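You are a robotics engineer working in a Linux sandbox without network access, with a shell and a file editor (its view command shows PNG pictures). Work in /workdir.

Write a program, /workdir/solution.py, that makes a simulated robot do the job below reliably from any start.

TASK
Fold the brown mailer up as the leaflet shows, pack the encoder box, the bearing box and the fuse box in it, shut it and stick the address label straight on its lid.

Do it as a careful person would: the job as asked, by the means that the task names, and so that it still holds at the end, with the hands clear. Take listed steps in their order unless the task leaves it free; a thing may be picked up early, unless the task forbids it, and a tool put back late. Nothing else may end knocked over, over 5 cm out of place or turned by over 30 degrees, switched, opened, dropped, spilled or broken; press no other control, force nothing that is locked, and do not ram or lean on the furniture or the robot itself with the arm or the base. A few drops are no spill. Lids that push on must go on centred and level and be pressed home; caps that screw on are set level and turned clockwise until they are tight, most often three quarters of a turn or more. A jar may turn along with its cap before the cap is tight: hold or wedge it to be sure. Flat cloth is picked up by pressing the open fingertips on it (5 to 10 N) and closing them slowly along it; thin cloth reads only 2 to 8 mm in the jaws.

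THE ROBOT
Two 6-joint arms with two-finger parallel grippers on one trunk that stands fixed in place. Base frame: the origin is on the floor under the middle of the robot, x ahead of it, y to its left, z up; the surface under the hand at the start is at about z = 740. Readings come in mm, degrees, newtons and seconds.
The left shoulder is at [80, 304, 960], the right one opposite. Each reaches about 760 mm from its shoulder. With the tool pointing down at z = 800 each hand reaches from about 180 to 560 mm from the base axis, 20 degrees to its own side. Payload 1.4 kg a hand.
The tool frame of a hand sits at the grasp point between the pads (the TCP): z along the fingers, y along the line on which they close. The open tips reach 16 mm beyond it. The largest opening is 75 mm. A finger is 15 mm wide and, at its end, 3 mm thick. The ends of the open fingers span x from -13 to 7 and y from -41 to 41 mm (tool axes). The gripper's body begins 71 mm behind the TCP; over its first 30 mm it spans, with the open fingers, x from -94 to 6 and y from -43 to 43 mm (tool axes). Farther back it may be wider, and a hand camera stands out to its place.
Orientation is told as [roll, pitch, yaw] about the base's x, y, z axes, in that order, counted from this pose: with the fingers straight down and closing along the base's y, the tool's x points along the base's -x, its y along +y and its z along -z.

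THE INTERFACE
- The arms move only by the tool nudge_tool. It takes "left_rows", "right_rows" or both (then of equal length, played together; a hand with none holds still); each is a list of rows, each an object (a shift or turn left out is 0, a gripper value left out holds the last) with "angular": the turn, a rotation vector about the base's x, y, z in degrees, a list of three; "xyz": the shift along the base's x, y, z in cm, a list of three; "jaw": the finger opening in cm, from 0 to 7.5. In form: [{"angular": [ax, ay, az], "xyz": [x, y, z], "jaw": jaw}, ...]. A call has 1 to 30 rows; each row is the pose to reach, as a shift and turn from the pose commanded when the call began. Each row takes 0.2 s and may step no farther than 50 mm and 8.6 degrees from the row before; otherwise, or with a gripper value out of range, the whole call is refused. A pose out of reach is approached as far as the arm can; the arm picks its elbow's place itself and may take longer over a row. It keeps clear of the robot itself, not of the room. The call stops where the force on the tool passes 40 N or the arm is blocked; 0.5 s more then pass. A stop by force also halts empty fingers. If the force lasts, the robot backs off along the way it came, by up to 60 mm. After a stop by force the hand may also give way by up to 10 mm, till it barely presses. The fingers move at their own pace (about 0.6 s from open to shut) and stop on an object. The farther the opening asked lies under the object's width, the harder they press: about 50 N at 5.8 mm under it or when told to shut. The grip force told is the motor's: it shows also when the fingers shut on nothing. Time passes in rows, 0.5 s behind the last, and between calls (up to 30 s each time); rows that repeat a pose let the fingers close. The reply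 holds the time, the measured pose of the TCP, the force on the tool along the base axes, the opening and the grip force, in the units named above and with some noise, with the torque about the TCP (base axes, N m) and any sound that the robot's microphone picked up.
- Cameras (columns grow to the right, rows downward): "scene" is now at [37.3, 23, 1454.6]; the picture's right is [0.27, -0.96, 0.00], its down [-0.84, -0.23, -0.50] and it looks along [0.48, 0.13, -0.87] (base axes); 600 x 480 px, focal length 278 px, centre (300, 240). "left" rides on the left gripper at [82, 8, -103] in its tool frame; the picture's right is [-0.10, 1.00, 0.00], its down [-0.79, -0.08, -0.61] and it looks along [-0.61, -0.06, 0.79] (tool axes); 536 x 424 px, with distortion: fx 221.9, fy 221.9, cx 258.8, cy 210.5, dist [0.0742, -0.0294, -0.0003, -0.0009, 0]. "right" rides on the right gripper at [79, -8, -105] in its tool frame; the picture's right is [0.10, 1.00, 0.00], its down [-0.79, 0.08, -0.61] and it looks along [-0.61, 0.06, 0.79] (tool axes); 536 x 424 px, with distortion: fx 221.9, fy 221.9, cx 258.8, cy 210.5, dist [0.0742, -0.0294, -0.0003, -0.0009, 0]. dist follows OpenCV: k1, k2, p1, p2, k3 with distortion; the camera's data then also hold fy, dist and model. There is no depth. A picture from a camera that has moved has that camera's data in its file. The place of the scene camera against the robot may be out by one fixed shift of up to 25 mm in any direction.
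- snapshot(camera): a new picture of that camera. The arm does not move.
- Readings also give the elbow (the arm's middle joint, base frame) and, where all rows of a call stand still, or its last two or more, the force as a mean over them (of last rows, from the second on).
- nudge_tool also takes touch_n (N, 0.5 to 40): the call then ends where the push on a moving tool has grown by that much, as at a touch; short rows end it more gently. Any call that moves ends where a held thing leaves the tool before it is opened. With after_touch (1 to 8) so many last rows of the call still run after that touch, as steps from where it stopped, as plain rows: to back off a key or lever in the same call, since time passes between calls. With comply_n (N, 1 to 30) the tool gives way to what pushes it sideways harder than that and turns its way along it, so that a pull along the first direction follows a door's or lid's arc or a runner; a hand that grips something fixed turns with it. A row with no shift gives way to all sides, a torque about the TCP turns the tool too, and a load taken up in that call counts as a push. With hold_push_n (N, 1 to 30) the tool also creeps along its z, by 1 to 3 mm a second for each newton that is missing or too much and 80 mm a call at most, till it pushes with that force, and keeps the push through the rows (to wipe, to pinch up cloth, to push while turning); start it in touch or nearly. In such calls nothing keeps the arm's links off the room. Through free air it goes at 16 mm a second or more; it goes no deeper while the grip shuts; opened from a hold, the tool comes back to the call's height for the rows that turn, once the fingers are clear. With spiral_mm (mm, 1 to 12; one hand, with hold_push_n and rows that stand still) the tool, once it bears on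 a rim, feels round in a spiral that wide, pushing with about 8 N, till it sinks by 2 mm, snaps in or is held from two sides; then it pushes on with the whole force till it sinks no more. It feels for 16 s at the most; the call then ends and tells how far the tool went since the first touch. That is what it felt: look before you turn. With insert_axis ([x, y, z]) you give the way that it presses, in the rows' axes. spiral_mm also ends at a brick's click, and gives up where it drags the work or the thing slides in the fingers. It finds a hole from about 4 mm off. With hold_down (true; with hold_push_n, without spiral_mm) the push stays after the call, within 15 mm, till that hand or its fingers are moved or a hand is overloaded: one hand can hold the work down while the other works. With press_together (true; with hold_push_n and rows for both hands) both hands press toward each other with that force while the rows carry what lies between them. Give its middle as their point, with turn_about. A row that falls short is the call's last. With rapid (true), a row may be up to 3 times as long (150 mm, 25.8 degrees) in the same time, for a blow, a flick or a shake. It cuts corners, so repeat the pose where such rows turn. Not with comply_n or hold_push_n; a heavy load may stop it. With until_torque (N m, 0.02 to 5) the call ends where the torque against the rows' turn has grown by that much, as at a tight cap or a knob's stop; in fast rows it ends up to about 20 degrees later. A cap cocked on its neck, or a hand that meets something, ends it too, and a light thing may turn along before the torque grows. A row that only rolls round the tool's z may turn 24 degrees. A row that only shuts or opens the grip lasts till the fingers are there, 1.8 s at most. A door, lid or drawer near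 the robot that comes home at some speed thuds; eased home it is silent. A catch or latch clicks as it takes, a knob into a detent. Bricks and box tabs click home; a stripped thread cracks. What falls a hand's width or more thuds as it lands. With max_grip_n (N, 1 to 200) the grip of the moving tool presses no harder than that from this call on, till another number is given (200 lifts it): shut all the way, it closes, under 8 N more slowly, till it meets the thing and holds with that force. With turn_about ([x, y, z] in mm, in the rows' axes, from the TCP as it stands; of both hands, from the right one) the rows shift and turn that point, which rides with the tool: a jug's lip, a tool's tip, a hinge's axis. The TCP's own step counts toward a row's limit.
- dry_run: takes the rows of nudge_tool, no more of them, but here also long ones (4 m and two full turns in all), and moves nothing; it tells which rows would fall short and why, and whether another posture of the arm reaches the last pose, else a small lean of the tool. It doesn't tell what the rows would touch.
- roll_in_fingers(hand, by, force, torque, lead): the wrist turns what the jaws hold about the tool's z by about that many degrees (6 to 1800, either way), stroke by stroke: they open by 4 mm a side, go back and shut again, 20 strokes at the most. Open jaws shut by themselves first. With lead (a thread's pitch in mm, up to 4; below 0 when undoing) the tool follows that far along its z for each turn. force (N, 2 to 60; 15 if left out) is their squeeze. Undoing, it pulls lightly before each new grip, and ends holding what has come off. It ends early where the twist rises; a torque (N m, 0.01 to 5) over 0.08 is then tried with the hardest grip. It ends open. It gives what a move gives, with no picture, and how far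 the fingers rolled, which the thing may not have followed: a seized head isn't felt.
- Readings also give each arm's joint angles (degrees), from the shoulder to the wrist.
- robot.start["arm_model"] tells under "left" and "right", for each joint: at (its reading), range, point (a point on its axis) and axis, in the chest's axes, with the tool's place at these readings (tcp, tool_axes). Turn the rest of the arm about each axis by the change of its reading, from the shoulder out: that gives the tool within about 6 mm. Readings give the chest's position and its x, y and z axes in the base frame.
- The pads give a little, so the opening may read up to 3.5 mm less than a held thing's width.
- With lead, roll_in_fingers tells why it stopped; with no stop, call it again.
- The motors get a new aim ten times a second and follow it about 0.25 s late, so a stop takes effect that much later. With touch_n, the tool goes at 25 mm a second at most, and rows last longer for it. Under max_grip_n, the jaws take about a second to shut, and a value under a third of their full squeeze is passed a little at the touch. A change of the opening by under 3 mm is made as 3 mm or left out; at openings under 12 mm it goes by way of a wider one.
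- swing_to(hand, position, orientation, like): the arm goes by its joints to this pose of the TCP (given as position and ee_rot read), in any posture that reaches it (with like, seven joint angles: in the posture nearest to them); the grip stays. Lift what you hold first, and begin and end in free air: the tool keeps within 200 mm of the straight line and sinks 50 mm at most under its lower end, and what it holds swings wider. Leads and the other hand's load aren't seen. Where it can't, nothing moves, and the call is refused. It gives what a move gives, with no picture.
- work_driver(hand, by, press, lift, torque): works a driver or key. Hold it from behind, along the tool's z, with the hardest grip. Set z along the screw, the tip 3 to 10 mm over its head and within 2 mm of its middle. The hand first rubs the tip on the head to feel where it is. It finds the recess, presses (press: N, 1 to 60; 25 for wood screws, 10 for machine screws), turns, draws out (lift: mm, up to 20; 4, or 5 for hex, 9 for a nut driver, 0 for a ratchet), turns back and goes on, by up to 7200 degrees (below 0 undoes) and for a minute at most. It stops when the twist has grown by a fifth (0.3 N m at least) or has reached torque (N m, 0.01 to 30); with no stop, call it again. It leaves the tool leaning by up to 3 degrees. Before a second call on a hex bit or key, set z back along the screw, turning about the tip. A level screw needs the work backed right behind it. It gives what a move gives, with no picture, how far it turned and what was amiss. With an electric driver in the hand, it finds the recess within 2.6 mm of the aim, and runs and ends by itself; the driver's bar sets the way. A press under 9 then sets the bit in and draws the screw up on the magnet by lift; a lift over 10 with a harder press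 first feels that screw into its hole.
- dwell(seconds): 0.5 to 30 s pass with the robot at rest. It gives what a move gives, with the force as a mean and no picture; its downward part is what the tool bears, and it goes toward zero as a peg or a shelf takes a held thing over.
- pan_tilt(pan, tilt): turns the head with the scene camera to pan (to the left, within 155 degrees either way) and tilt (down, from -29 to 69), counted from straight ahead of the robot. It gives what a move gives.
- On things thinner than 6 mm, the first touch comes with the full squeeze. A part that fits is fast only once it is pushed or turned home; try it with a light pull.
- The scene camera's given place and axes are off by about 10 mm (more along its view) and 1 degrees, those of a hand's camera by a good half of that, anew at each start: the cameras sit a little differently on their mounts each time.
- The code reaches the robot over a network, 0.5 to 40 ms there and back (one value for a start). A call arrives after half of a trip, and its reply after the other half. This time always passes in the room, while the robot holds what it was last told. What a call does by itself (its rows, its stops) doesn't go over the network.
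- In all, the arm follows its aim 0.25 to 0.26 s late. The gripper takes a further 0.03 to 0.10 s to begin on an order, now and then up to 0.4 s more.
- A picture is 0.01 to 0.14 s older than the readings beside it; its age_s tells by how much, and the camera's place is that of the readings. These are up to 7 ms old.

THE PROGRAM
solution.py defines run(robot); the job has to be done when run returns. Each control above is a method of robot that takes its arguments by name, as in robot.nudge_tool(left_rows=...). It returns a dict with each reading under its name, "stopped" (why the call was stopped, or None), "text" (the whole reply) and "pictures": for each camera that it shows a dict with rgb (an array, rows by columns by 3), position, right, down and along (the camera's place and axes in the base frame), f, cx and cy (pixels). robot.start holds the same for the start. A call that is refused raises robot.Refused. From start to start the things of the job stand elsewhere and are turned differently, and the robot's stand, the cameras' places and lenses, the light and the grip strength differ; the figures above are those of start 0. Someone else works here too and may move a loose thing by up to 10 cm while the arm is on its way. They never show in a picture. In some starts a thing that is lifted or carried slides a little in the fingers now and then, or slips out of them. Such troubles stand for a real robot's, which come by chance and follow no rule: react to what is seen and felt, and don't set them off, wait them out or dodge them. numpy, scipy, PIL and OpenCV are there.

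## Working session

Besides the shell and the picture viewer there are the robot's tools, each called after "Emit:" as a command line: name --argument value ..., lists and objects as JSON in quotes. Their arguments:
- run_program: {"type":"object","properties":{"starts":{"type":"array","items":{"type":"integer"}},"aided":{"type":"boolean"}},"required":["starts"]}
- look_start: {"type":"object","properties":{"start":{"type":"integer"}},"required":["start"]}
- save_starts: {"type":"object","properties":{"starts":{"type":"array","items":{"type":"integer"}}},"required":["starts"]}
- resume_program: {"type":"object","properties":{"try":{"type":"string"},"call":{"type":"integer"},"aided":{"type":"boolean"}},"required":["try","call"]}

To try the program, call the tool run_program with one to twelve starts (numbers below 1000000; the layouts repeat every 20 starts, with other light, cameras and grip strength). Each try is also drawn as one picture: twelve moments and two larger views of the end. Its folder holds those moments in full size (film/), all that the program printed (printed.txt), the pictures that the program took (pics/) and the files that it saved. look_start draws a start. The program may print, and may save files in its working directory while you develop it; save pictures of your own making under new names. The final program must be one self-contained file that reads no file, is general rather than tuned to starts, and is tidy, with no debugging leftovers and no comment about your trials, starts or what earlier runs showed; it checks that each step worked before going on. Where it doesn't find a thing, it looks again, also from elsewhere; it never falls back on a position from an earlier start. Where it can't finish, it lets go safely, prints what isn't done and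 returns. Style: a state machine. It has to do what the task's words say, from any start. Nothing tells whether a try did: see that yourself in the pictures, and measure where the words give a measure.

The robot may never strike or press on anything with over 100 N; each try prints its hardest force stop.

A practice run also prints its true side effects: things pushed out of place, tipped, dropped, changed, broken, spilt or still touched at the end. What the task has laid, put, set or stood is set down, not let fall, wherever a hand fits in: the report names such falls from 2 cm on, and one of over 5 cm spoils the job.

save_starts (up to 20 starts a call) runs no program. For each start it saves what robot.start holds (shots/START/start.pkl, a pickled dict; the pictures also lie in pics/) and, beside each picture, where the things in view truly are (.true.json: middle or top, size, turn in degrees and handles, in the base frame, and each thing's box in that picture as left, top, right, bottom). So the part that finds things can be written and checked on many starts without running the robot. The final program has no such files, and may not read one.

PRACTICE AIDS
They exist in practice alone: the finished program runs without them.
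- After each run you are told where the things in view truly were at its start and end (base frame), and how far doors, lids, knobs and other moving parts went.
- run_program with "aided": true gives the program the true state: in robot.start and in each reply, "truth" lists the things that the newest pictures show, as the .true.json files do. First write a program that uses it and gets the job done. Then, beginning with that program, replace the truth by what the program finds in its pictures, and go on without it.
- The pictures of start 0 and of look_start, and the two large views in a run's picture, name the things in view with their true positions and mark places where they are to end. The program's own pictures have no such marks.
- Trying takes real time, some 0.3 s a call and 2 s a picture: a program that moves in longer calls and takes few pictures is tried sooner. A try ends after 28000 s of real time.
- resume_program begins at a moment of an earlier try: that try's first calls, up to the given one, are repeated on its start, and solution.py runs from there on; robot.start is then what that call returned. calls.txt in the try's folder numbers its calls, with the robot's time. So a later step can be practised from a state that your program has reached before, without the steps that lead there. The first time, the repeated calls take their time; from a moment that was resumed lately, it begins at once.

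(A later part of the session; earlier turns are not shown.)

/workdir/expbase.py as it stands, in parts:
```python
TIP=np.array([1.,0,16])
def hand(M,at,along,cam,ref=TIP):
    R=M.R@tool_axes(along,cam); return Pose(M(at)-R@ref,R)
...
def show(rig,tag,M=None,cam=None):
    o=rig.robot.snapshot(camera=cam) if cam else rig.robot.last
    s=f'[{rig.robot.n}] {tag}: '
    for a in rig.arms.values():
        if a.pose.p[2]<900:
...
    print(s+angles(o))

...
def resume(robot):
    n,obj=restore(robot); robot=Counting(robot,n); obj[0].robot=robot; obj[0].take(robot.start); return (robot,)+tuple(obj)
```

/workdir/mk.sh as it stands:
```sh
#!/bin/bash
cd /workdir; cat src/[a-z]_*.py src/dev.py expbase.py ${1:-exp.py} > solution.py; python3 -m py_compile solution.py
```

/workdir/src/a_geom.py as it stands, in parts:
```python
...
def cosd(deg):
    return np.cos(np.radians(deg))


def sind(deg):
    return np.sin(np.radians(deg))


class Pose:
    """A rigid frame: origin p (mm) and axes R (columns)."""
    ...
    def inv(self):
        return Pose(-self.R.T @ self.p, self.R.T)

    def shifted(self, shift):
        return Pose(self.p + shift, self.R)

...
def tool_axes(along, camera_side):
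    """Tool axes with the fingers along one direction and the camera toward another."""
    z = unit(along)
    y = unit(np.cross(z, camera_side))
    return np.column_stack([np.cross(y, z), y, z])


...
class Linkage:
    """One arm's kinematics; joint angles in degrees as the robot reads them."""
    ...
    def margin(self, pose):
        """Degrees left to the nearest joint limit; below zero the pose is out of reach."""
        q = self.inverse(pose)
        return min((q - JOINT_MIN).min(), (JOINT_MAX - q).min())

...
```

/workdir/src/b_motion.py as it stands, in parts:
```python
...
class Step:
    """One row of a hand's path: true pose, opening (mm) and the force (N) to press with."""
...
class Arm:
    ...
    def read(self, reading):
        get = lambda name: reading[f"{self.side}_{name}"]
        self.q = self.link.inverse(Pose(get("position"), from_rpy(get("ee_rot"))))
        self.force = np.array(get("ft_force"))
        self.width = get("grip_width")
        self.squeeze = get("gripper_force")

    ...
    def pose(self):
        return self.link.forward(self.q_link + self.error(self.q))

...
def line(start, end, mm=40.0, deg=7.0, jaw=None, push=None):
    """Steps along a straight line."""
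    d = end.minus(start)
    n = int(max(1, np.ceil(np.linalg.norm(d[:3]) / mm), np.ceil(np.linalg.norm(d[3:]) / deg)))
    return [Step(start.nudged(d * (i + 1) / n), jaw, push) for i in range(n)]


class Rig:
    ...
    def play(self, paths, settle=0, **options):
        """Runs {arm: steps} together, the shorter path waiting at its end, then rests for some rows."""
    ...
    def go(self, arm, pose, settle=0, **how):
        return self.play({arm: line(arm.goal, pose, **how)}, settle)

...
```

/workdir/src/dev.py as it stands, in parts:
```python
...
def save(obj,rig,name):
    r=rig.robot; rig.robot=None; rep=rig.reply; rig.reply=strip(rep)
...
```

```bash
cd /workdir && cat src/c_camera.py src/d_blank.py src/dev.py expbase.py vt.py
```

```text
# ------------------------------------------------------------------- cameras

class View:
    """A picture with its lens and the pose of its camera."""

    def __init__(self, picture):
        self.rgb = np.asarray(picture["rgb"])
        u, _, v = np.linalg.svd(np.column_stack([picture["right"], picture["down"], picture["along"]]))
        self.pose = Pose(picture["position"], u @ v)
        self.f = np.array([picture["f"], picture.get("fy", picture["f"])], float)
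        self.c = np.array([picture["cx"], picture["cy"]], float)
        self.dist = np.array(picture.get("dist", np.zeros(5)), float)
        soft = cv2.GaussianBlur(self.rgb.astype(np.float32), (0, 0), 0.7) + 4
        self.light = soft.mean(-1)
        self.warmth = np.log(soft[..., 0] / soft[..., 2])

    def at(self, pose):
        other = copy.copy(self)
        other.pose = pose
        return other

    def project(self, points):
        local = (np.asarray(points, float) - self.pose.p) @ self.pose.R
        depth = np.maximum(local[..., 2], 1.0)
        x, y = local[..., 0] / depth, local[..., 1] / depth
        r2 = np.minimum(x * x + y * y, 2.6)
        k1, k2, p1, p2, k3 = self.dist
        gain = 1 + r2 * (k1 + r2 * (k2 + r2 * k3))
        return np.stack([x * gain + 2 * p1 * x * y + p2 * (r2 + 2 * x * x),
                         y * gain + p1 * (r2 + 2 * y * y) + 2 * p2 * x * y], -1) * self.f + self.c

    def rays(self, pixels):
        pixels = np.asarray(pixels, float)
        lens = np.array([[self.f[0], 0, self.c[0]], [0, self.f[1], self.c[1]], [0, 0, 1]])
        flat = cv2.undistortPointsIter(pixels.reshape(-1, 1, 2), lens, self.dist, None, None, (3, 30, 1e-6))
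        flat = flat.reshape(pixels.shape)
        return np.concatenate([flat, np.ones_like(flat[..., :1])], -1) @ self.pose.R.T

    def on_level(self, pixels, z):
        rays = self.rays(pixels)
        return self.pose.p + rays * (z - self.pose.p[2]) / rays[..., 2:]

    def inside(self, pixels, border=3):
        height, width = self.light.shape
        return ((pixels >= border) & (pixels < [width - border, height - border])).all(-1)


def sample(image, pixels, outside=np.nan):
    pixels = np.asarray(pixels, np.float32)
    grid = pixels if pixels.ndim == 3 else pixels[None]
    values = cv2.remap(image, grid[..., 0], grid[..., 1], cv2.INTER_LINEAR, borderValue=(outside,) * 4)
    return values if pixels.ndim == 3 else values[0]


# ------------------------------------------------------------ the flat blank
# The mailer's frame lies in the middle of its floor's upper face: x along its length, y toward the lid.

CARD = 3.0
HALF_OUTLINE = [(0, -109), (7, -112), (10, -119), (85, -119), (85, -116.5), (108, -116.5), (126.5, -103),
                (126.5, -49.5), (88, -49.5), (88, -46.5), (161, -46.5), (161, -44), (168, -43.7), (239.5, -41.5),
                (239.5, 41.5), (168, 43.7), (161, 44), (161, 46.5), (88, 46.5), (88, 49.5), (126.5, 49.5),
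                (126.5, 103), (108, 116.5), (85, 116.5), (85, 119.4), (77, 122), (90, 124), (105, 130), (120, 140),
                (133, 153), (140, 163), (141, 175), (140, 184), (120, 193), (100, 200), (85, 202.5), (77, 202.5),
                (77, 209), (70, 209), (70, 262), (66, 271), (57, 275), (0, 275)]
OUTLINE = np.array(HALF_OUTLINE + [(-x, y) for x, y in HALF_OUTLINE[-2::-1]], float)


def edge_points(polygon, spacing=5.0, shortest=9.0):
    """Points along an anticlockwise polygon, with the direction of the edge at each."""
    points, directions = [], []
    for a, b in zip(polygon[:-1], polygon[1:]):
        length = np.linalg.norm(b - a)
        if length >= shortest:
            n = max(1, int(length / spacing))
            points += [a + (b - a) * (i + 0.5) / n for i in range(n)]
            directions += [(b - a) / length] * n
    lift = lambda v: np.c_[v, np.zeros(len(v))]
    return lift(points), lift(directions)


def blank_edges():
    points, along = edge_points(OUTLINE)
    open_side = (np.abs(np.abs(points[:, 1]) - 48) > 3) | (np.abs(points[:, 0]) > 128)
    return points[open_side], along[open_side]


BLANK_POINTS, BLANK_ALONG = blank_edges()


class EdgeMatch:
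    """Where a picture shows the border between card and table near the expected outline."""

    def __init__(self, view, mailer, reach):
        points, along = mailer(BLANK_POINTS), BLANK_ALONG @ mailer.R.T
        pixels = view.project(points)
        tangent = view.project(points + along) - pixels
        normal = unit(np.c_[-tangent[:, 1], tangent[:, 0]] + 1e-9)
        offsets = np.arange(-reach - 2, reach + 2.01, 0.5)
        strips = pixels[:, None] + normal[:, None] * offsets[:, None]
        warmth, light = sample(view.warmth, strips), sample(view.light, strips, 0)
        step = np.nan_to_num(warmth[:, :-8] - warmth[:, 8:])
        step[np.minimum(light[:, :-8], light[:, 8:]) < 0.55 * np.maximum(light[:, :-8], light[:, 8:]) + 5] = 0
        step[light[:, 4:-4] < 0.4 * np.percentile(light, 80)] = 0
        good = (step.max(1) > 0.12) & view.inside(pixels)
        weight = np.maximum(step - 0.8 * step.max(1, keepdims=True), 0) + 1e-9
        weight[np.abs(np.arange(step.shape[1]) - step.argmax(1)[:, None]) > 4] = 0
        found = (weight * offsets[4:-4]).sum(1) / weight.sum(1)
        self.view = view
        self.points, self.normal = BLANK_POINTS[good], normal[good]
        self.pixels = (pixels + normal * found[:, None])[good]

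    def misses(self, camera, mailer):
        return ((self.view.at(camera).project(mailer(self.points)) - self.pixels) * self.normal).sum(1)


def outline_contrast(view, mailer, gap=6.0):
    """How much warmer the picture is just inside the expected outline than just outside it."""
    inward = np.cross(Z, BLANK_ALONG) * gap
    inner, outer = (view.project(mailer(BLANK_POINTS + s * inward)) for s in (1, -1))
    step = np.nan_to_num(sample(view.warmth, inner) - sample(view.warmth, outer))
    light = sample(view.light, inner, 0), sample(view.light, outer, 0)
    return np.clip(step, -0.25, 0.25)[np.minimum(*light) > 0.55 * np.maximum(*light)].sum()


def place_camera(view, mailer, swing=10, reaches=(16, 12, 8, 5, 3)):
    """The camera's pose that lays the blank's outline onto the picture, and how many points agree."""
    grid = np.arange(-swing, swing + 0.1, 1.25)
    six = max((np.r_[0, 0, 0, view.pose.R @ [a, b, 0]] for a in grid for b in grid),
              key=lambda x: outline_contrast(view.at(view.pose.nudged(x)), mailer))
    for reach in reaches:
        match = EdgeMatch(view.at(view.pose.nudged(six)), mailer, reach)
        misses = lambda x: np.r_[match.misses(view.pose.nudged(x), mailer), x[:3] / 20, x[3:] / 10]
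        six = least_squares(misses, six, loss="cauchy", f_scale=max(0.7, reach / 4), max_nfev=15).x
    return view.pose.nudged(six), int((np.abs(misses(six)[:-6]) < 1).sum())


# --------------------------------------------------------------- calibration

FINGER_CORNER = np.array([5.5, 1.5, 16.0])       # the corner of a shut finger that its camera sees outermost


def finger_corners(width):
    return np.array([FINGER_CORNER * [1, s, 1] + Y * s * width / 2 for s in (-1, 1)])


def find_fingertip(view, near):
    """The pixel of the dark finger's point near an expected pixel, or None."""
    x0, y0 = np.round(near).astype(int) - [30, 35]
    patch = cv2.resize(view.light[y0:y0 + 75, x0:x0 + 60], None, fx=4, fy=4, interpolation=cv2.INTER_CUBIC)
    dark, bright = np.percentile(patch[-40:], 15), np.percentile(patch[:60], 50)
    labels = cv2.connectedComponents((patch < (dark + bright) / 2).astype(np.uint8))[1]
    roots = labels[-1][labels[-1] > 0]
    if bright < 1.8 * dark or not len(roots):
        return None
    ys, xs = np.nonzero(labels == np.bincount(roots).argmax())
    top = ys.min()
    if top < 4 or np.ptp(xs[ys < top + 30]) > 70:
        return None
    return (np.array([xs[ys < top + 8].mean(), top - 0.5]) + 0.5) / 4 - 0.5 + [x0, y0]


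def calibrate(arm, views, mailer, tips):
    """Fits an arm's joint errors and its camera's mount to pictures of the blank and of its fingertips."""
    mount = arm.mount
    spread = np.r_[[3.0] * 6, [0.5] * 6, [6.0] * 3, [0.6] * 3]

    def camera(x, view):
        return arm.link.forward(view.q + joint_error(view.q, x[:12])) * mount.nudged(x[12:])

    def misses(x):
        edges = [m.misses(camera(x, m.view), mailer) / 8 for m in matches]
        fingers = (views[0].at(mount.nudged(x[12:])).project(finger_corners(75.0)) - tips).ravel() * 2
        return np.concatenate(edges + [fingers, x / spread])

    x = np.zeros(18)
    placed = [place_camera(view, mailer) for view in views]
    for _ in range(2):
        enough = max(50, 0.5 * max(agree for _, agree in placed))
        matches = [EdgeMatch(view.at(pose), mailer, 3) for view, (pose, agree) in zip(views, placed) if agree > enough]
        x = least_squares(misses, x, loss="soft_l1", f_scale=0.3).x
        placed = [place_camera(view.at(camera(x, view)), mailer, 0, (8, 5, 3)) for view in views]
    arm.offset, arm.mount = x[:12], mount.nudged(x[12:])
    print(arm.side, [a for _, a in placed], x, "median px", np.median(np.abs(misses(x)[:-22])) * 8)


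import pickle, os, glob
np.set_printoptions(precision=1, suppress=True, linewidth=200)
def truth(o): return {t['name'].replace('brown mailer ',''):t for t in o.get('truth',[])}
def mailer_truth(o):
    t=truth(o)['brown mailer']; return flat_pose(t['centre'][0],t['centre'][1],743,t['yaw'])
def strip(o): return {k:v for k,v in o.items() if k not in('pictures',)}
SHORT={'front wall':'F','back wall':'B','lid':'Lid','tuck flap':'T'}
for s_ in SIDES:
    for a_,b_ in (('outer wall','o'),('wall top','t'),('inner wall','i'),('front ear','fe'),('back ear','be'),('lid wing','w')): SHORT[f'{s_} {a_}']=s_[0].upper()+b_
def angles(o):
    t=truth(o); m=t.get('brown mailer')
    return (f"M{[round(x) for x in m['centre']]} {m['yaw']:.0f} t{m['tilt']:.0f} " if m else '')+' '.join(f"{v}={t[k]['now']:.0f}" for k,v in SHORT.items() if k in t and abs(t[k]['now'])>0.6)
class Counting:
    def __init__(s,robot,n=0): s._r=robot; s.n=n; s.start=robot.start; s.Refused=robot.Refused; s.last=robot.start
    def __getattr__(s,name):
        f=getattr(s._r,name)
        def call(**k):
            s.n+=1; o=f(**k); s.last=o
            for ln in o['text'].split('\n'):
                if any(w in ln.lower() for w in('sound','click','thud','heard')): print('   SOUND',s.n,ln[:150])
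            return o
        return call
def save(obj,rig,name):
    r=rig.robot; rig.robot=None; rep=rig.reply; rig.reply=strip(rep)
    dump((r.n,rep['clock'],rep['left_position'],rep['right_position'],obj),f'ck_{r.n}_{name}.pkl'); rig.robot=r; rig.reply=rep; print(f'== checkpoint {name}: call {r.n} t={rep["clock"]}')
class Pk(pickle.Pickler):
    def persistent_id(s,o): return o.__name__ if isinstance(o,type) and globals().get(o.__name__) is o and o.__module__==Pose.__module__ else None
class Unp(pickle.Unpickler):
    def persistent_load(s,n): return globals()[n]
def dump(o,f):
    with open(f,'wb') as h: Pk(h).dump(o)
def undump(f): return Unp(open(f,'rb')).load()
def restore(robot):
    """the newest checkpoint whose clock and hands match robot.start"""
    st=robot.start
    if st.get('clock',1)==0: return None
    for f in sorted(glob.glob('/workdir/runs/*/ck_*.pkl'),key=os.path.getmtime,reverse=True):
        n,t,l,r,obj=Unp(open(f,'rb')).load()
        if abs(t-st['clock'])<.35 and np.abs(np.r_[l,r]-np.r_[st['left_position'],st['right_position']]).max()<2:
            print('restored',f); return n,obj
    raise SystemExit('no checkpoint')
TIP=np.array([1.,0,16])
def hand(M,at,along,cam,ref=TIP):
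    R=M.R@tool_axes(along,cam); return Pose(M(at)-R@ref,R)
def quick_cal(rig,M):
    park={a:Pose([330,-a.link.sign*330,930],from_rpy([0,-10,0])) for a in rig.arms.values()}
    rig.play({a:line(a.goal,park[a]) for a in park})
    for a in park:
        s=-a.link.sign; views=[]
        for yaw,tx,ty in ((0,0,0),(-45,0,-25),(-100,15,0),(-90,-30,-15),(-20,-30,0),(30,0,-15)):
            R=turn([tx*s,ty,0])@turn(Z*s*yaw)@FINGERS_DOWN
            cam=M([0,30,0])-R@unit([-.3,0,.95])*275; P=Pose(cam-R@[82,0,-103],R)
            while a.link.margin(P)<4: P=Pose(P.p+unit(a.link.root-P.p)*[3,3,0],turn(np.cross(P.R[:,2],unit((P.p-a.link.root)*[1,1,0])))@P.R)
            rig.go(a,P,settle=3); views.append(rig.look(a))
        v=views[0].at(a.mount); g=v.project(finger_corners(75))
        T=np.array([[t if t is not None else [np.nan]*2 for t in (find_fingertip(w,p) for p in g)] for w in views])
        calibrate(a,views,M,np.nanmedian(T,0))
        rig.go(a,park[a],settle=0)
def show(rig,tag,M=None,cam=None):
    o=rig.robot.snapshot(camera=cam) if cam else rig.robot.last
    s=f'[{rig.robot.n}] {tag}: '
    for a in rig.arms.values():
        if a.pose.p[2]<900:
            P=a.pose; e=P.minus(a.goal); s+=f'{a.side[0]} tip{M.inv()(P(getattr(a,"ref",TIP)))} e{e[:3]@M.R} F{a.force@M.R} w{a.width:.0f} | '
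    print(s+angles(o))

def touch(rig,arm,P,depth=7):
    """P: pose at which the tip should just touch. returns height error"""
    rig.play({arm:line(arm.goal,P.shifted(Z*6))+line(P.shifted(Z*6),P.shifted(-Z*depth),mm=5)},settle=1)
    dz=arm.pose.p[2]-P.p[2]
    if dz<-depth+4: rig.go(arm,P.shifted(-Z*(depth+6)),mm=4,settle=1); dz=arm.pose.p[2]-P.p[2]
    return dz+.3

def resume(robot):
    n,obj=restore(robot); robot=Counting(robot,n); obj[0].robot=robot; obj[0].take(robot.start); return (robot,)+tuple(obj)
from solution import *
import json,time,sys
def lv(f):
    f=f.replace('.png','').replace('.json',''); d=json.load(open(f+'.json')); d['rgb']=cv2.imread(f+'.png')[...,::-1].copy(); return View(d)
def last(k=-1): return sorted(glob.glob('/workdir/runs/*'))[k]
def sheet(ims,cols,out='v/a.png',scale=1):
    h=max(i.shape[0] for i in ims); w=max(i.shape[1] for i in ims)
    ims=[np.pad(i,((0,h-i.shape[0]),(0,w-i.shape[1]),(0,0))) for i in ims]
    while len(ims)%cols: ims.append(ims[0]*0)
    S=np.vstack([np.hstack(ims[i:i+cols]) for i in range(0,len(ims),cols)])
    cv2.imwrite(out,cv2.resize(S,None,fx=scale,fy=scale,interpolation=cv2.INTER_AREA if scale<1 else cv2.INTER_CUBIC)[...,::-1])
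def gam(i,g=.7): return (255*(i/255.)**g).astype('u1')
def pic(f,crop=(130,90,470,360)):
    im=gam(cv2.imread(f)[...,::-1])
    if 'scene' in f: im=cv2.resize(im[crop[1]:crop[3],crop[0]:crop[2]],(536,424),interpolation=cv2.INTER_CUBIC)
    else: im=im[::-1,::-1]
    im=np.ascontiguousarray(im); cv2.putText(im,os.path.basename(f)[:-4],(4,416),0,.55,(255,255,0),2); return im
if __name__=='__main__':
    # vt.py run from to [cols] [scale]
    a=sys.argv; d=last() if a[1]=='.' else glob.glob(f'/workdir/runs/{a[1]}*')[0]
    fs=[f for f in sorted(glob.glob(d+'/pics/*.png'),key=lambda f:int(os.path.basename(f).split('_')[0])) if int(a[2])<=int(os.path.basename(f).split('_')[0])<=int(a[3])]
    print(len(fs)); sheet([pic(f) for f in fs],int(a[4]) if len(a)>4 else 3,scale=float(a[5]) if len(a)>5 else .8)
```

```bash
cd /workdir && cat exp.py && cat runs/009_start4/printed.txt && ls runs/009_start4 runs/009_start4/pics && python3 vt.py 009 0 200
```

```text
def run(robot):
    robot,rig,M=resume(robot); L,R=rig.left,rig.right
    H=hand(M,[60,0,0],unit([-.25,0,-1]),X)
    dz=0
    def fp(u,z,t): 
        al=np.array([sind(t),0,-cosd(t)]); y=tool_axes(al,-Y)[:,1]; L.ref=TIP+Y*15*(1 if y[0]<0 else -1); return hand(M,[u,-15,z+dz],al,-Y,L.ref)
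    rig.play({R:line(R.goal,H.shifted(Z*30),jaw=70),L:line(L.goal,fp(-252,30,30),jaw=30)})
    print('touch',touch(rig,R,H,22)); show(rig,'hold',M)
    dz=touch(rig,L,fp(-250,-3,30)); print('dz',dz)
    save((rig,M,dz),rig,'down')
    pu=M.R@X
    rig.play({L:line(L.goal,fp(-239.5,-5,30),mm=4)+[Step(fp(-239.5,-5,30),push=pu*f) for f in (1,2,3,4)]},settle=1)
    show(rig,'at edge',M,'left')
    for z in (0,4,8): rig.play({L:[Step(fp(-239.5,z,30),push=pu*4)]},settle=1); show(rig,f'z{z}',M)
    rig.go(L,fp(-220,25,30),mm=5); show(rig,'up',M,'left'); show(rig,'up',M,'right')
    def arc(a): return fp(-88-125*cosd(a),125*sind(a),30+a/3)
    save((rig,M),rig,'up')
    rig.play({L:[Step(arc(a)) for a in np.arange(10,41,5)]}); show(rig,f'arc',M,'scene')
    rig.go(L,L.goal.shifted(L.goal.R[:,2]*-50),jaw=60,settle=2); show(rig,'released',M,'scene')
    robot.dwell(seconds=3); show(rig,'later',M,'scene')
restored /workdir/runs/008_start4/ck_27_cal.pkl
touch -5.476759371292542
[29] hold: l tip[-252.7  -16.6   27.6] e[-0.7 -1.4 -2.4] F[ 2.7 -4.1 -0.1] w30 | r tip[58.2  0.5 -5.8] e[-1.8  0.5 16.2] F[-0.6  1.2 13.5] w70 | M[381, 39, 741] -94 t0 
dz 5.829770027391464
== checkpoint down: call 30 t=52.9
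[32] at edge: l tip[-234.   -19.4    4.7] e[ 5.1 -3.8  4. ] F[-3.1  1.1  0.5] w30 | r tip[58.4  0.7 -5.9] e[-1.6  0.7 16.1] F[-0.   0.3 14.5] w70 | M[381, 39, 741] -94 t0 
[33] z0: l tip[-233.3  -19.5    4.4] e[ 5.7 -4.  -1.4] F[-1.   5.4 -3. ] w30 | r tip[58.3  0.6 -5.9] e[-1.7  0.7 16.1] F[ 0.7  0.9 14.7] w70 | M[381, 39, 741] -94 t0 
[34] z4: l tip[-234.1  -16.9    7.4] e[ 5.  -1.6 -2.4] F[-1.3  3.6 -2.3] w30 | r tip[58.4  0.7 -5.9] e[-1.5  0.7 16.1] F[-0.2 -0.4 14.8] w70 | M[381, 39, 741] -94 t0 
[35] z8: l tip[-233.3  -22.3   13.5] e[ 5.7 -6.6 -0.2] F[-0.9  3.8 -2.7] w30 | r tip[58.2  0.5 -5.9] e[-1.7  0.5 16.1] F[ 0.5  1.5 14.6] w70 | M[381, 39, 741] -94 t0 
[37] up: l tip[-220.2  -18.6   27.4] e[-0.2 -3.2 -3.4] F[-1.7  4.7 -1.7] w30 | r tip[58.2  0.4 -5.9] e[-1.7  0.4 16.1] F[ 0.7 -0.8 13.8] w70 | M[381, 39, 741] -94 t0 
[38] up: l tip[-220.2  -18.6   27.4] e[-0.2 -3.2 -3.4] F[-1.7  4.7 -1.7] w30 | r tip[58.2  0.4 -5.9] e[-1.7  0.4 16.1] F[ 0.7 -0.8 13.8] w70 | M[381, 39, 741] -94 t0 
== checkpoint up: call 38 t=59.8
[40] arc: l tip[-183.8  -15.7   84. ] e[ 0.1 -0.6 -2.2] F[-0.2 -1.1 -1.8] w30 | r tip[58.2  0.4 -5.9] e[-1.7  0.5 16.1] F[-0.1  0.3 13.5] w70 | M[381, 39, 741] -94 t0 
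[42] released: l tip[-222.4  -13.4  122. ] e[-4.3  1.6 -0.5] F[ 0.3 -0.4 -2.8] w60 | r tip[58.1  0.4 -5.9] e[-1.8  0.5 16.1] F[ 0.6 -1.  13.5] w70 | M[381, 39, 741] -94 t0 
[44] later: l tip[-222.4  -13.4  122. ] e[-4.3  1.6 -0.5] F[ 0.3 -0.4 -2.8] w60 | r tip[58.1  0.4 -5.9] e[-1.8  0.5 16.1] F[ 0.6 -1.  13.5] w70 | M[381, 39, 741] -94 t0 
runs/009_start4:
calls.txt
ck_30_down.pkl
ck_38_up.pkl
film
film.png
pics
printed.txt
solution.py

runs/009_start4/pics:
041_left.json
041_left.png
047_left.json
047_left.png
048_right.json
048_right.png
050_scene.json
050_scene.png
052_scene.json
052_scene.png
054_scene.json
054_scene.png
6
```

View /workdir/v/a.png

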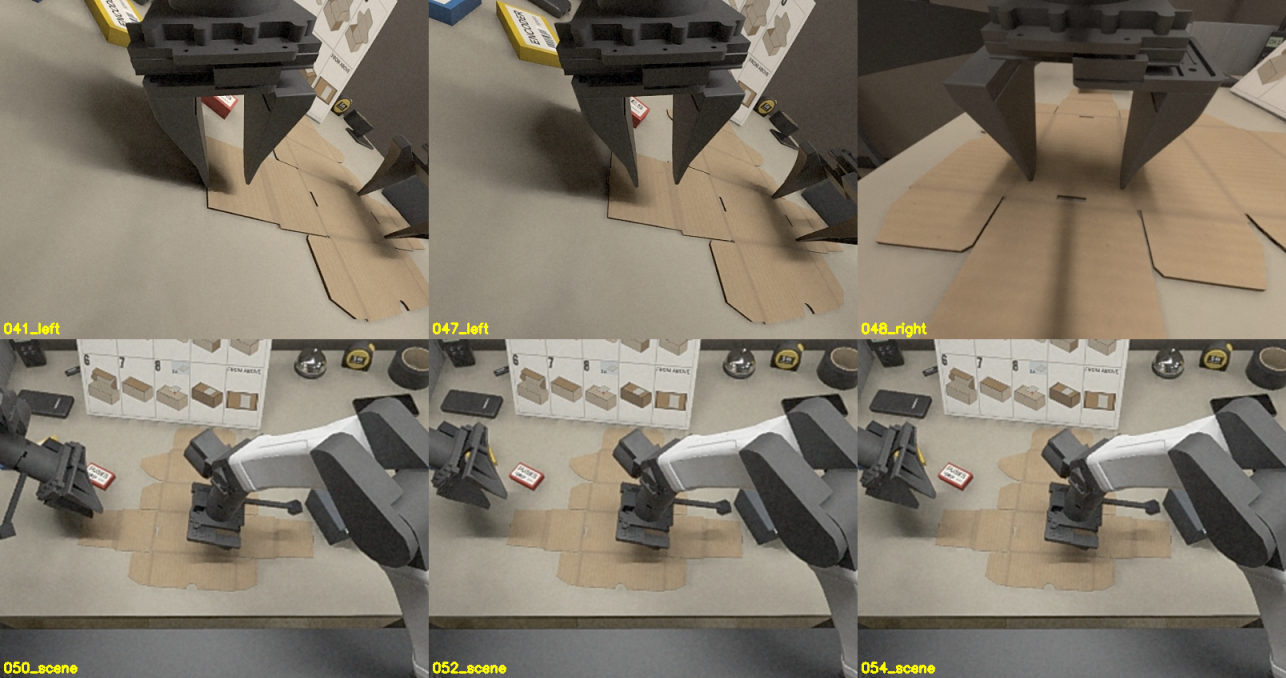

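View /workdir/start0/pics/000_scene.png

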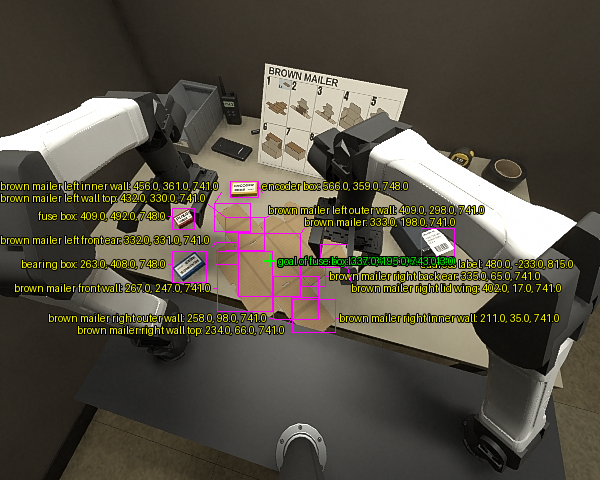

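```bash
cd /workdir && cat > exp.py <<'E'
def run(robot):
    robot,rig,M=resume(robot); L,R=rig.left,rig.right
    robot.snapshot(camera='scene')
    # B: straddle the left inner wall
    def st(u,z,t,w,ref):   # ref: +1 inner finger, -1 outer finger; t>0 leans the top outward
        al=np.array([sind(t),0,-cosd(t)]); y=tool_axes(al,-Y)[:,1]; L.ref=TIP+Y*(w/2+1.5)*ref*(1 if y[0]>0 else -1); return hand(M,[u,-22,z],al,-Y,L.ref)
    rig.play({L:line(L.goal,st(-250,35,3,75,-1),jaw=75)},settle=2); show(rig,'above',M,'left')
    rig.go(L,st(-250,-14,2,75,-1),mm=5,settle=2); show(rig,'down',M,'left')
    rig.play({L:[Step(L.goal,jaw=0)]*3},settle=3,max_grip_n=6); show(rig,'squeeze',M,'left'); print(L.squeeze)
    w=L.width; st(0,0,0,w,1); p=M.inv()(L.pose(L.ref)); print('inner',p)
    for t in (-5,-10,-15,-20,-25):
        rig.go(L,st(p[0],p[2]-14,t,w,1),deg=2.5,settle=1); show(rig,f'tilt{t}',M); print(L.squeeze)
    show(rig,'lifted',M,'left'); show(rig,'lifted',M,'scene')
    rig.play({L:[Step(L.goal,jaw=75)]*3}); show(rig,'open',M)
    rig.go(L,L.goal.shifted(Z*50),settle=2); show(rig,'released',M,'scene')
E
./mk.sh
```

```text
(no output)
```

Emit:
resume_program --try "008_start4" --call 27 --aided true

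```text
start 4: the program ran to its end; ended at 62 s after 17 calls; force stops 0; side effects: none; picture: runs/010_start4/film.png
truly, at the start (base frame, mm): brown mailer middle [381.0, 39.0, 741.0], turned -94.0 degrees; encoder box middle [578.0, 373.0, 748.0], turned 28.0 degrees; brown mailer inside top [385.0, 39.0, 743.0], turned -94.0 degrees; bearing box middle [576.0, 457.0, 748.0], turned 180.0 degrees; fuse box middle [517.0, 258.0, 748.0], turned -120.0 degrees; address label middle [377.0, -287.0, 815.0], turned -67.0 degrees; label feeder middle [420.0, -268.0, 777.0], turned -67.0 degrees; brown mailer right inner wall middle [368.0, -165.0, 741.0], turned to -0.0 degrees (shut 90.0, open 0.0); brown mailer right wall top middle [371.0, -126.0, 741.0], turned to -0.0 degrees (shut 90.0, open 0.0); brown mailer right outer wall middle [373.0, -86.0, 741.0], turned to -0.0 degrees (shut 90.0, open 0.0); brown mailer right front ear middle [293.0, -61.0, 741.0], turned to -0.0 degrees (shut 90.0, open 0.0); brown mailer right back ear middle [456.0, -71.0, 741.0], turned to 0.0 degrees (shut 90.0, open 0.0); brown mailer left inner wall middle [394.0, 242.0, 741.0], turned to -0.0 degrees (shut 90.0, open 0.0); brown mailer right lid wing middle [537.0, -74.0, 741.0], turned to 0.0 degrees (shut 90.0, open 0.0)
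truly, at the end (base frame, mm): brown mailer middle [379.0, 43.0, 742.0], turned -94.0 degrees; encoder box middle [578.0, 373.0, 748.0], turned 28.0 degrees; brown mailer inside top [383.0, 42.0, 743.0], turned -94.0 degrees; bearing box middle [576.0, 457.0, 748.0], turned 180.0 degrees; fuse box middle [517.0, 258.0, 748.0], turned -120.0 degrees; address label middle [377.0, -287.0, 815.0], turned -67.0 degrees; brown mailer left inner wall middle [393.0, 246.0, 744.0], turned to 4.8 degrees (shut 90.0, open 0.0); brown mailer left wall top middle [390.0, 207.0, 742.0], turned to -1.5 degrees (shut 90.0, open 0.0); brown mailer left outer wall middle [388.0, 167.0, 742.0], turned to 0.1 degrees (shut 90.0, open 0.0); brown mailer left front ear middle [305.0, 153.0, 742.0], turned to -0.0 degrees (shut 90.0, open 0.0); brown mailer left back ear middle [468.0, 142.0, 742.0], turned to -0.0 degrees (shut 90.0, open 0.0); label feeder middle [420.0, -268.0, 777.0], turned -67.0 degrees; brown mailer left lid wing middle [549.0, 135.0, 742.0], turned to -0.0 degrees (shut 90.0, open 0.0); brown mailer front wall middle [297.0, 48.0, 742.0], turned to 0.0 degrees (shut 90.0, open 0.0); brown mailer back wall middle [462.0, 37.0, 742.0], turned to -0.1 degrees (shut 90.0, open 0.0); brown mailer right inner wall middle [366.0, -161.0, 742.0], turned to 0.0 degrees (shut 90.0, open 0.0)
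truly, parts that move: brown mailer right inner wall turns from 90 (shut) to 0 (open) degrees: -0 at the start, -0 to -0 on the way, 0 at the end; brown mailer right wall top turns from 90 (shut) to 0 (open) degrees: -0 at the start, -0 to -0 on the way, -0 at the end; brown mailer right outer wall turns from 90 (shut) to 0 (open) degrees: -0 at the start, -0 to -0 on the way, -0 at the end; brown mailer right front ear turns from 90 (shut) to 0 (open) degrees: -0 at the start, -0 to -0 on the way, -0 at the end; brown mailer right back ear turns from 90 (shut) to 0 (open) degrees: 0 at the start, 0 to 0 on the way, 0 at the end; brown mailer left inner wall turns from 90 (shut) to 0 (open) degrees: -0 at the start, -0 to 24 on the way, 4.8 at the end; brown mailer right lid wing turns from 90 (shut) to 0 (open) degrees: 0 at the start, 0 to 0 on the way, 0 at the end; brown mailer left wall top turns from 90 (shut) to 0 (open) degrees: -0 at the start, -2.4 to 3.4 on the way, -1.5 at the end
restored /workdir/runs/008_start4/ck_27_cal.pkl
[30] above: l tip[-247.8  -18.5   33.1] e[ 2.1  3.4 -1.7] F[-0.8 -5.1  1.4] w75 | M[381, 39, 741] -94 t0 
[32] down: l tip[-249.8  -20.     0.5] e[ 0.2  2.2 14.5] F[-1.4 -0.4 14.9] w75 | M[381, 39, 742] -94 t0 
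[34] squeeze: l tip[-248.2  -19.7    0.4] e[ 1.8  2.3 14.5] F[-0.5 -1.1 10.4] w63 | M[380, 44, 742] -94 t0 
3.9
inner [-176.4  -19.5    3.2]
[35] tilt-5: l tip[-177.4  -20.2    3.9] e[-1.   1.9 14.5] F[-2.4 -4.6  8.1] w63 | M[380, 44, 742] -94 t0 Li=7
4.2
[36] tilt-10: l tip[-177.4  -20.2    4.4] e[-1.   2.1 15.1] F[-2.5 -3.6  9.8] w63 | M[380, 43, 742] -94 t0 Lt=1 Li=11
3.7
[37] tilt-15: l tip[-177.7  -20.2    5.2] e[-1.2  2.1 16. ] F[-2.4 -3.9  9.7] w63 | M[380, 43, 742] -94 t0 Lt=3 Li=15
4.6
[38] tilt-20: l tip[-177.7  -19.8    5.9] e[-1.   2.5 16.9] F[-2.3 -3.7  9.6] w63 | M[380, 43, 742] -94 t0 Lt=3 Li=20
3.7
[39] tilt-25: l tip[-177.9  -20.1    6.3] e[-1.2  2.2 17.3] F[-1.3 -4.3 10.2] w63 | M[380, 43, 742] -94 t0 Lt=3 Li=24
3.5
[40] lifted: l tip[-177.9  -20.1    6.3] e[-1.2  2.2 17.3] F[-1.3 -4.3 10.2] w63 | M[380, 43, 742] -94 t0 Lt=3 Li=24
[41] lifted: l tip[-177.9  -20.1    6.3] e[-1.2  2.2 17.3] F[-1.3 -4.3 10.2] w63 | M[380, 43, 742] -94 t0 Lt=3 Li=24
[42] open: l tip[-179.6  -19.3    6.3] e[-2.5  2.9 17.6] F[ 1.2 -0.8 10.5] w74 | M[380, 43, 742] -94 t0 Lt=-2 Li=4
[44] released: l tip[-175.3  -20.3   41.4] e[1.2 1.9 2.3] F[ 0.1 -1.5 -2.7] w75 | M[379, 43, 742] -94 t0 Lt=-2 Li=5
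```

```bash
cd /workdir && python3 vt.py 010 0 200 4 0.7
```

```text
7
```

View /workdir/v/a.png

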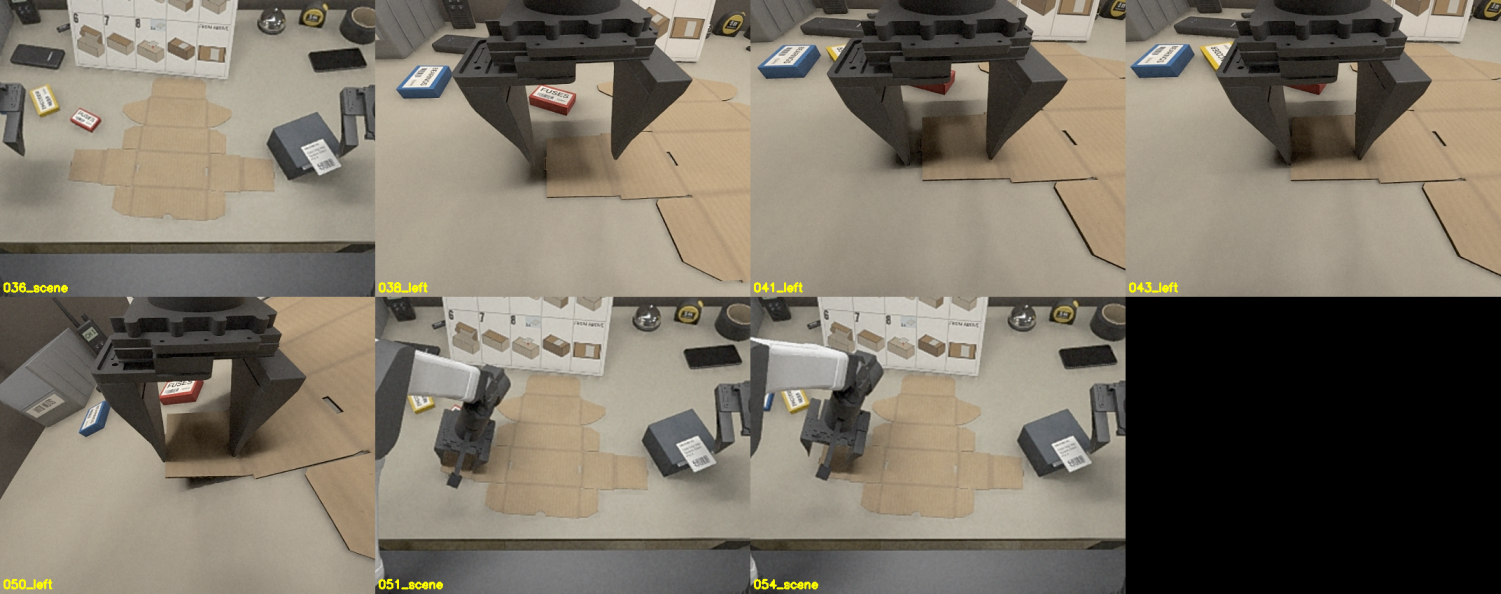

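```bash
cd /workdir && cat > t2.py <<'E'
from vt import *
L=Linkage('right')
print('max tilt (fingers pointing toward azimuth a) for right arm; best roll; cols a=0..315 step 45')
for z in (745,820):
  for x,y in ((250,0),(300,0),(350,0),(400,0),(450,0),(500,0),(250,-120),(350,-120),(450,-120),(300,100),(380,100),(450,100),(350,-240)):
    row=[]
    for a in range(0,360,45):
        best=-99
        for t in range(-30,91,3):
            al=np.array([sind(t)*cosd(a),sind(t)*sind(a),-cosd(t)])
            ms=[]
            for c in (90,-90):
                R=tool_axes(al,[cosd(a+c),sind(a+c),0]); ms.append(L.margin(Pose(np.array([x,y,z])-R@TIP,R)))
            if max(ms)>3: best=t
        row.append(best)
    print((x,y,z),row)
E
python3 t2.py
```

```text
max tilt (fingers pointing toward azimuth a) for right arm; best roll; cols a=0..315 step 45
(250, 0, 745) [84, 60, 72, 84, 42, 33, 36, 54]
(300, 0, 745) [84, 60, 78, 69, 33, 27, 36, 57]
(350, 0, 745) [84, 60, 84, 57, 24, 21, 21, 57]
(400, 0, 745) [84, 66, 87, 39, 12, 15, 15, 51]
(450, 0, 745) [84, 72, 90, -6, 3, 9, 0, 27]
(500, 0, 745) [87, 78, 90, -99, -9, 0, -18, -99]
(250, -120, 745) [84, 36, 84, 81, 57, 45, 57, 84]
(350, -120, 745) [72, 57, 84, 57, 39, 36, 45, 84]
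(450, -120, 745) [72, 69, 84, 30, 24, 21, 27, 84]
(300, 100, 745) [90, 72, 78, 72, 12, 15, 18, 18]
(380, 100, 745) [90, 75, 87, -99, -6, 3, -3, -99]
(450, 100, 745) [90, 78, 90, -99, -21, -6, -21, -99]
(350, -240, 745) [54, 72, 84, 57, 42, 48, 72, 90]
(250, 0, 820) [84, 66, 78, 81, 33, 27, 30, 48]
(300, 0, 820) [87, 66, 81, 66, 24, 21, 27, 51]
(350, 0, 820) [87, 69, 84, 54, 15, 15, 15, 51]
(400, 0, 820) [87, 72, 87, 30, 9, 9, 9, 45]
(450, 0, 820) [87, 78, 90, -99, 0, 6, -3, -99]
(500, 0, 820) [90, 81, 90, -99, -12, -3, -24, -99]
(250, -120, 820) [84, 39, 84, 75, 48, 39, 48, 78]
(350, -120, 820) [78, 66, 84, 51, 33, 27, 36, 81]
(450, -120, 820) [78, 75, 84, 21, 18, 15, 18, 84]
(300, 100, 820) [90, 75, 84, 72, 6, 9, 12, 6]
(380, 100, 820) [90, 78, 90, -99, -12, 0, -6, -99]
(450, 100, 820) [90, 84, 90, -99, -27, -9, -24, -99]
(350, -240, 820) [54, 78, 81, 48, 33, 39, 66, 90]
```

```bash
cd /workdir && cat >> expbase.py <<'E'

def fpose(M,at,out,tilt,cam,w,finger=1):
    """pose with the inner (finger=1) or outer (-1) pad's tip at `at`; tilt>0 leans the hand's top inward"""
    out=np.array(out,float); al=out*sind(tilt)-Z*cosd(tilt); y=tool_axes(al,cam)[:,1]
    inward=-out*cosd(tilt)-Z*sind(tilt)
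    ref=TIP+Y*(w/2)*finger*np.sign(y@inward)
    return hand(M,at,al,cam,ref),ref
E
cat > exp.py <<'E'
def run(robot):
    robot,rig,M=resume(robot); L,R=rig.left,rig.right
    robot.snapshot(camera='scene')
    out=-Y; cam=-X
    def P(at,t,w):
        p,L.ref=fpose(M,at,out,t,cam,w); return p
    at=np.array([-40,-53.,0])
    rig.play({L:line(L.goal,P(at+Z*35,0,75),jaw=75)},settle=2); show(rig,'above',M,'left')
    rig.go(L,P(at-Z*14,0,75),mm=5,settle=2); show(rig,'down',M,'left')
    z0=None
    for stage in range(5):
        rig.play({L:[Step(L.goal,jaw=0)]*3},settle=3,max_grip_n=6)
        w=L.width; P(at,0,w); p=M.inv()(L.pose(L.ref)); z0=p[2] if z0 is None else z0; p[2]=z0-14
        show(rig,'squeeze',M)
        rig.play({L:[Step(P(p,t,w)) for t in np.arange(3,31,3)]},settle=2); show(rig,'tilt',M,'left' if stage in(0,2,4) else None)
        rig.play({L:[Step(P(p,30,k),jaw=k) for k in np.linspace(w,min(75,w+25),4)]},settle=2); show(rig,'open',M)
        w=L.width
        rig.play({L:[Step(P(p,t,k),jaw=k) for t,k in zip(np.linspace(30,4,8),np.linspace(w,75 if stage<2 else 60,8))]},settle=1); show(rig,'back',M)
    rig.go(L,L.goal.shifted(Z*110),settle=2); show(rig,'released',M,'scene')
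    robot.dwell(seconds=20); show(rig,'later',M)
    save((rig,M),rig,'front')
E
./mk.sh
```

```text
(no output)
```

Emit:
resume_program --try "008_start4" --call 27 --aided true

```text
start 4: the program ran to its end; ended at 120 s after 31 calls; force stops 0; side effects: none; picture: runs/011_start4/film.png
truly, at the start (base frame, mm): brown mailer middle [381.0, 39.0, 741.0], turned -94.0 degrees; encoder box middle [578.0, 373.0, 748.0], turned 28.0 degrees; brown mailer inside top [385.0, 39.0, 743.0], turned -94.0 degrees; bearing box middle [576.0, 457.0, 748.0], turned 180.0 degrees; fuse box middle [517.0, 258.0, 748.0], turned -120.0 degrees; address label middle [377.0, -287.0, 815.0], turned -67.0 degrees; label feeder middle [420.0, -268.0, 777.0], turned -67.0 degrees; brown mailer right inner wall middle [368.0, -165.0, 741.0], turned to -0.0 degrees (shut 90.0, open 0.0); brown mailer right wall top middle [371.0, -126.0, 741.0], turned to -0.0 degrees (shut 90.0, open 0.0); brown mailer right outer wall middle [373.0, -86.0, 741.0], turned to -0.0 degrees (shut 90.0, open 0.0); brown mailer right front ear middle [293.0, -61.0, 741.0], turned to -0.0 degrees (shut 90.0, open 0.0); brown mailer right back ear middle [456.0, -71.0, 741.0], turned to 0.0 degrees (shut 90.0, open 0.0); brown mailer left inner wall middle [394.0, 242.0, 741.0], turned to -0.0 degrees (shut 90.0, open 0.0); brown mailer right lid wing middle [537.0, -74.0, 741.0], turned to 0.0 degrees (shut 90.0, open 0.0)
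truly, at the end (base frame, mm): brown mailer middle [354.0, 38.0, 742.0], turned -92.0 degrees; encoder box middle [578.0, 373.0, 748.0], turned 28.0 degrees; brown mailer inside top [358.0, 38.0, 743.0], turned -92.0 degrees; bearing box middle [576.0, 457.0, 748.0], turned 180.0 degrees; fuse box middle [517.0, 258.0, 748.0], turned -120.0 degrees; address label middle [377.0, -287.0, 815.0], turned -67.0 degrees; brown mailer front wall middle [271.0, 41.0, 742.0], turned to 0.1 degrees (shut 90.0, open 0.0); brown mailer left front ear middle [276.0, 146.0, 742.0], turned to 0.1 degrees (shut 90.0, open 0.0); label feeder middle [420.0, -268.0, 777.0], turned -67.0 degrees; brown mailer right front ear middle [269.0, -65.0, 742.0], turned to 0.2 degrees (shut 90.0, open 0.0); brown mailer left outer wall middle [358.0, 163.0, 742.0], turned to 0.0 degrees (shut 90.0, open 0.0); brown mailer left wall top middle [359.0, 202.0, 742.0], turned to -0.0 degrees (shut 90.0, open 0.0); brown mailer right outer wall middle [349.0, -87.0, 742.0], turned to 0.0 degrees (shut 90.0, open 0.0); brown mailer back wall middle [437.0, 35.0, 742.0], turned to -0.1 degrees (shut 90.0, open 0.0); brown mailer left back ear middle [439.0, 140.0, 742.0], turned to 0.0 degrees (shut 90.0, open 0.0); brown mailer left inner wall middle [361.0, 241.0, 742.0], turned to -0.0 degrees (shut 90.0, open 0.0)
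truly, parts that move: brown mailer right inner wall turns from 90 (shut) to 0 (open) degrees: -0 at the start, -0 to -0 on the way, 0 at the end; brown mailer right wall top turns from 90 (shut) to 0 (open) degrees: -0 at the start, -0 to -0 on the way, -0 at the end; brown mailer right outer wall turns from 90 (shut) to 0 (open) degrees: -0 at the start, -0 to 0.1 on the way, 0 at the end; brown mailer right front ear turns from 90 (shut) to 0 (open) degrees: -0 at the start, -0 to 0.2 on the way, 0.2 at the end; brown mailer right back ear turns from 90 (shut) to 0 (open) degrees: 0 at the start, 0 to 0 on the way, 0 at the end; brown mailer left inner wall turns from 90 (shut) to 0 (open) degrees: -0 at the start, -0 to -0 on the way, -0 at the end; brown mailer right lid wing turns from 90 (shut) to 0 (open) degrees: 0 at the start, 0 to 0 on the way, 0 at the end; brown mailer left wall top turns from 90 (shut) to 0 (open) degrees: -0 at the start, -0 to -0 on the way, -0 at the end
t4/ck_27_cal.pkl
[30] above: l tip[-34.9 -53.4  32.9] e[ 4.6 -0.3 -1.9] F[-3.2 -3.3  1.4] w75 | M[381, 39, 741] -94 t0 
[32] down: l tip[-38.4 -53.6   3.2] e[ 1.7 -0.6 17.2] F[ 1.2 -3.4 16.2] w75 | M[381, 39, 741] -94 t0 
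[33] squeeze: l tip[-38.5 -54.5   3.4] e[ 1.6  2.8 16.8] F[-1.4 -2.7 14.4] w66 | M[380, 39, 742] -94 t0 
[35] tilt: l tip[-37.5 -51.3   1.4] e[ 1.   3.1 11.9] F[-1.4 -4.2  2.2] w44 | M[379, 39, 742] -93 t0 
[36] open: l tip[-37.  -61.2   5.9] e[ 2.1 -5.6 17.3] F[3.9 4.8 5.8] w75 | M[379, 39, 742] -93 t0 
[37] back: l tip[-37.8 -60.3   3.6] e[ 1.2 -5.6 14.7] F[2.3 0.3 8.2] w75 | M[379, 39, 742] -93 t0 
[38] squeeze: l tip[-37.1 -64.4   3.8] e[ 1.6  2.6 12.8] F[-0.1 -3.3  8.7] w49 | M[376, 39, 742] -93 t0 
[39] tilt: l tip[-35.6 -58.1  -5.3] e[1.3 6.1 5.1] F[-1.6 -4.2  3.1] w0 | M[369, 39, 742] -92 t0 
[40] open: l tip[-35.7 -79.6   5.9] e[  2.7 -12.8  18. ] F[2.3 4.7 3.9] w74 | M[369, 40, 742] -92 t0 
[41] back: l tip[-36.3 -78.5   3.6] e[  1.2 -13.3  15.6] F[ 2.6 -0.1  5.3] w74 | M[370, 40, 742] -92 t0 
[42] squeeze: l tip[-35.7 -77.7   3.6] e[ 1.4  1.6 12.6] F[ 0.2 -4.1  8.9] w44 | M[372, 39, 742] -92 t0 
[44] tilt: l tip[-33.6 -70.5  -4.2] e[1.9 6.9 6.2] F[-1.7 -4.1  3.9] w0 | M[365, 39, 742] -92 t0 
[45] open: l tip[-33.  -91.5   6.6] e[  3.7 -12.   18.3] F[3.  4.4 5.4] w69 | M[365, 39, 742] -92 t0 
[46] back: l tip[-34.8 -91.7   3.7] e[  1.4 -13.1  15.5] F[ 3.4 -0.2  8.3] w59 | M[364, 39, 742] -92 t0 
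[47] squeeze: l tip[-34.1 -94.6   4.1] e[ 1.8  2.8 13.1] F[ 1.  -1.8  7.4] w20 | M[363, 39, 742] -92 t0 
[48] tilt: l tip[-33.9 -88.2   1.8] e[ 0.3  6.2 12.3] F[-2.6 -3.7  5.8] w0 | M[361, 38, 742] -92 t0 
[49] open: l tip[-32.8 -97.4   6.5] e[ 1.7 -2.1 17.3] F[2.1 6.1 6.4] w44 | M[361, 38, 742] -92 t0 
[50] back: l tip[-34.1 -96.3   3.7] e[ 0.3 -1.7 14.2] F[4.  0.8 8.5] w60 | M[362, 39, 742] -92 t0 
[51] squeeze: l tip[ -33.  -100.2    3.9] e[ 1.3  8.1 12.8] F[-0.9 -0.8  9.7] w31 | M[359, 38, 742] -92 t0 
[53] tilt: l tip[-31.4 -93.1  -0.9] e[1.5 6.8 9.6] F[-2.6 -3.6  5.1] w0 | M[353, 38, 742] -92 t0 
[54] open: l tip[ -31.1 -107.2    6.4] e[ 2.5 -5.8 17.6] F[2.7 4.9 6.2] w56 | M[353, 38, 742] -92 t0 
[55] back: l tip[ -31.8 -105.8    3.8] e[ 1.5 -5.4 14.6] F[3.1 0.7 8.2] w59 | M[353, 38, 742] -92 t0 
[57] released: l tip[-31.  -99.3 102.8] e[1.8 0.9 3.3] F[-0.9  0.1 -1.6] w59 | M[354, 38, 742] -92 t0 
[58] later: l tip[-31.  -99.3 102.8] e[1.8 0.9 3.3] F[-0.9  0.1 -1.6] w59 | M[354, 38, 742] -92 t0 
== checkpoint front: call 58 t=99.4
```

```bash
cd /workdir && python3 vt.py 011 38 60 3 0.8; python3 - <<'E'
import re
t=open('/workdir/runs/011_start4/calls.txt').read().split('\n')
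print('\n'.join(x[:160] for x in t[28:38]))
E
```

```text
4
29 49.8 s nudge_tool
30 49.8 s snapshot
31 52.8 s nudge_tool
32 52.8 s snapshot
33 54.6 s nudge_tool
34 57.5 s nudge_tool
35 57.5 s snapshot
36 59.3 s nudge_tool
37 61.7 s nudge_tool
38 63.4 s nudge_tool
```

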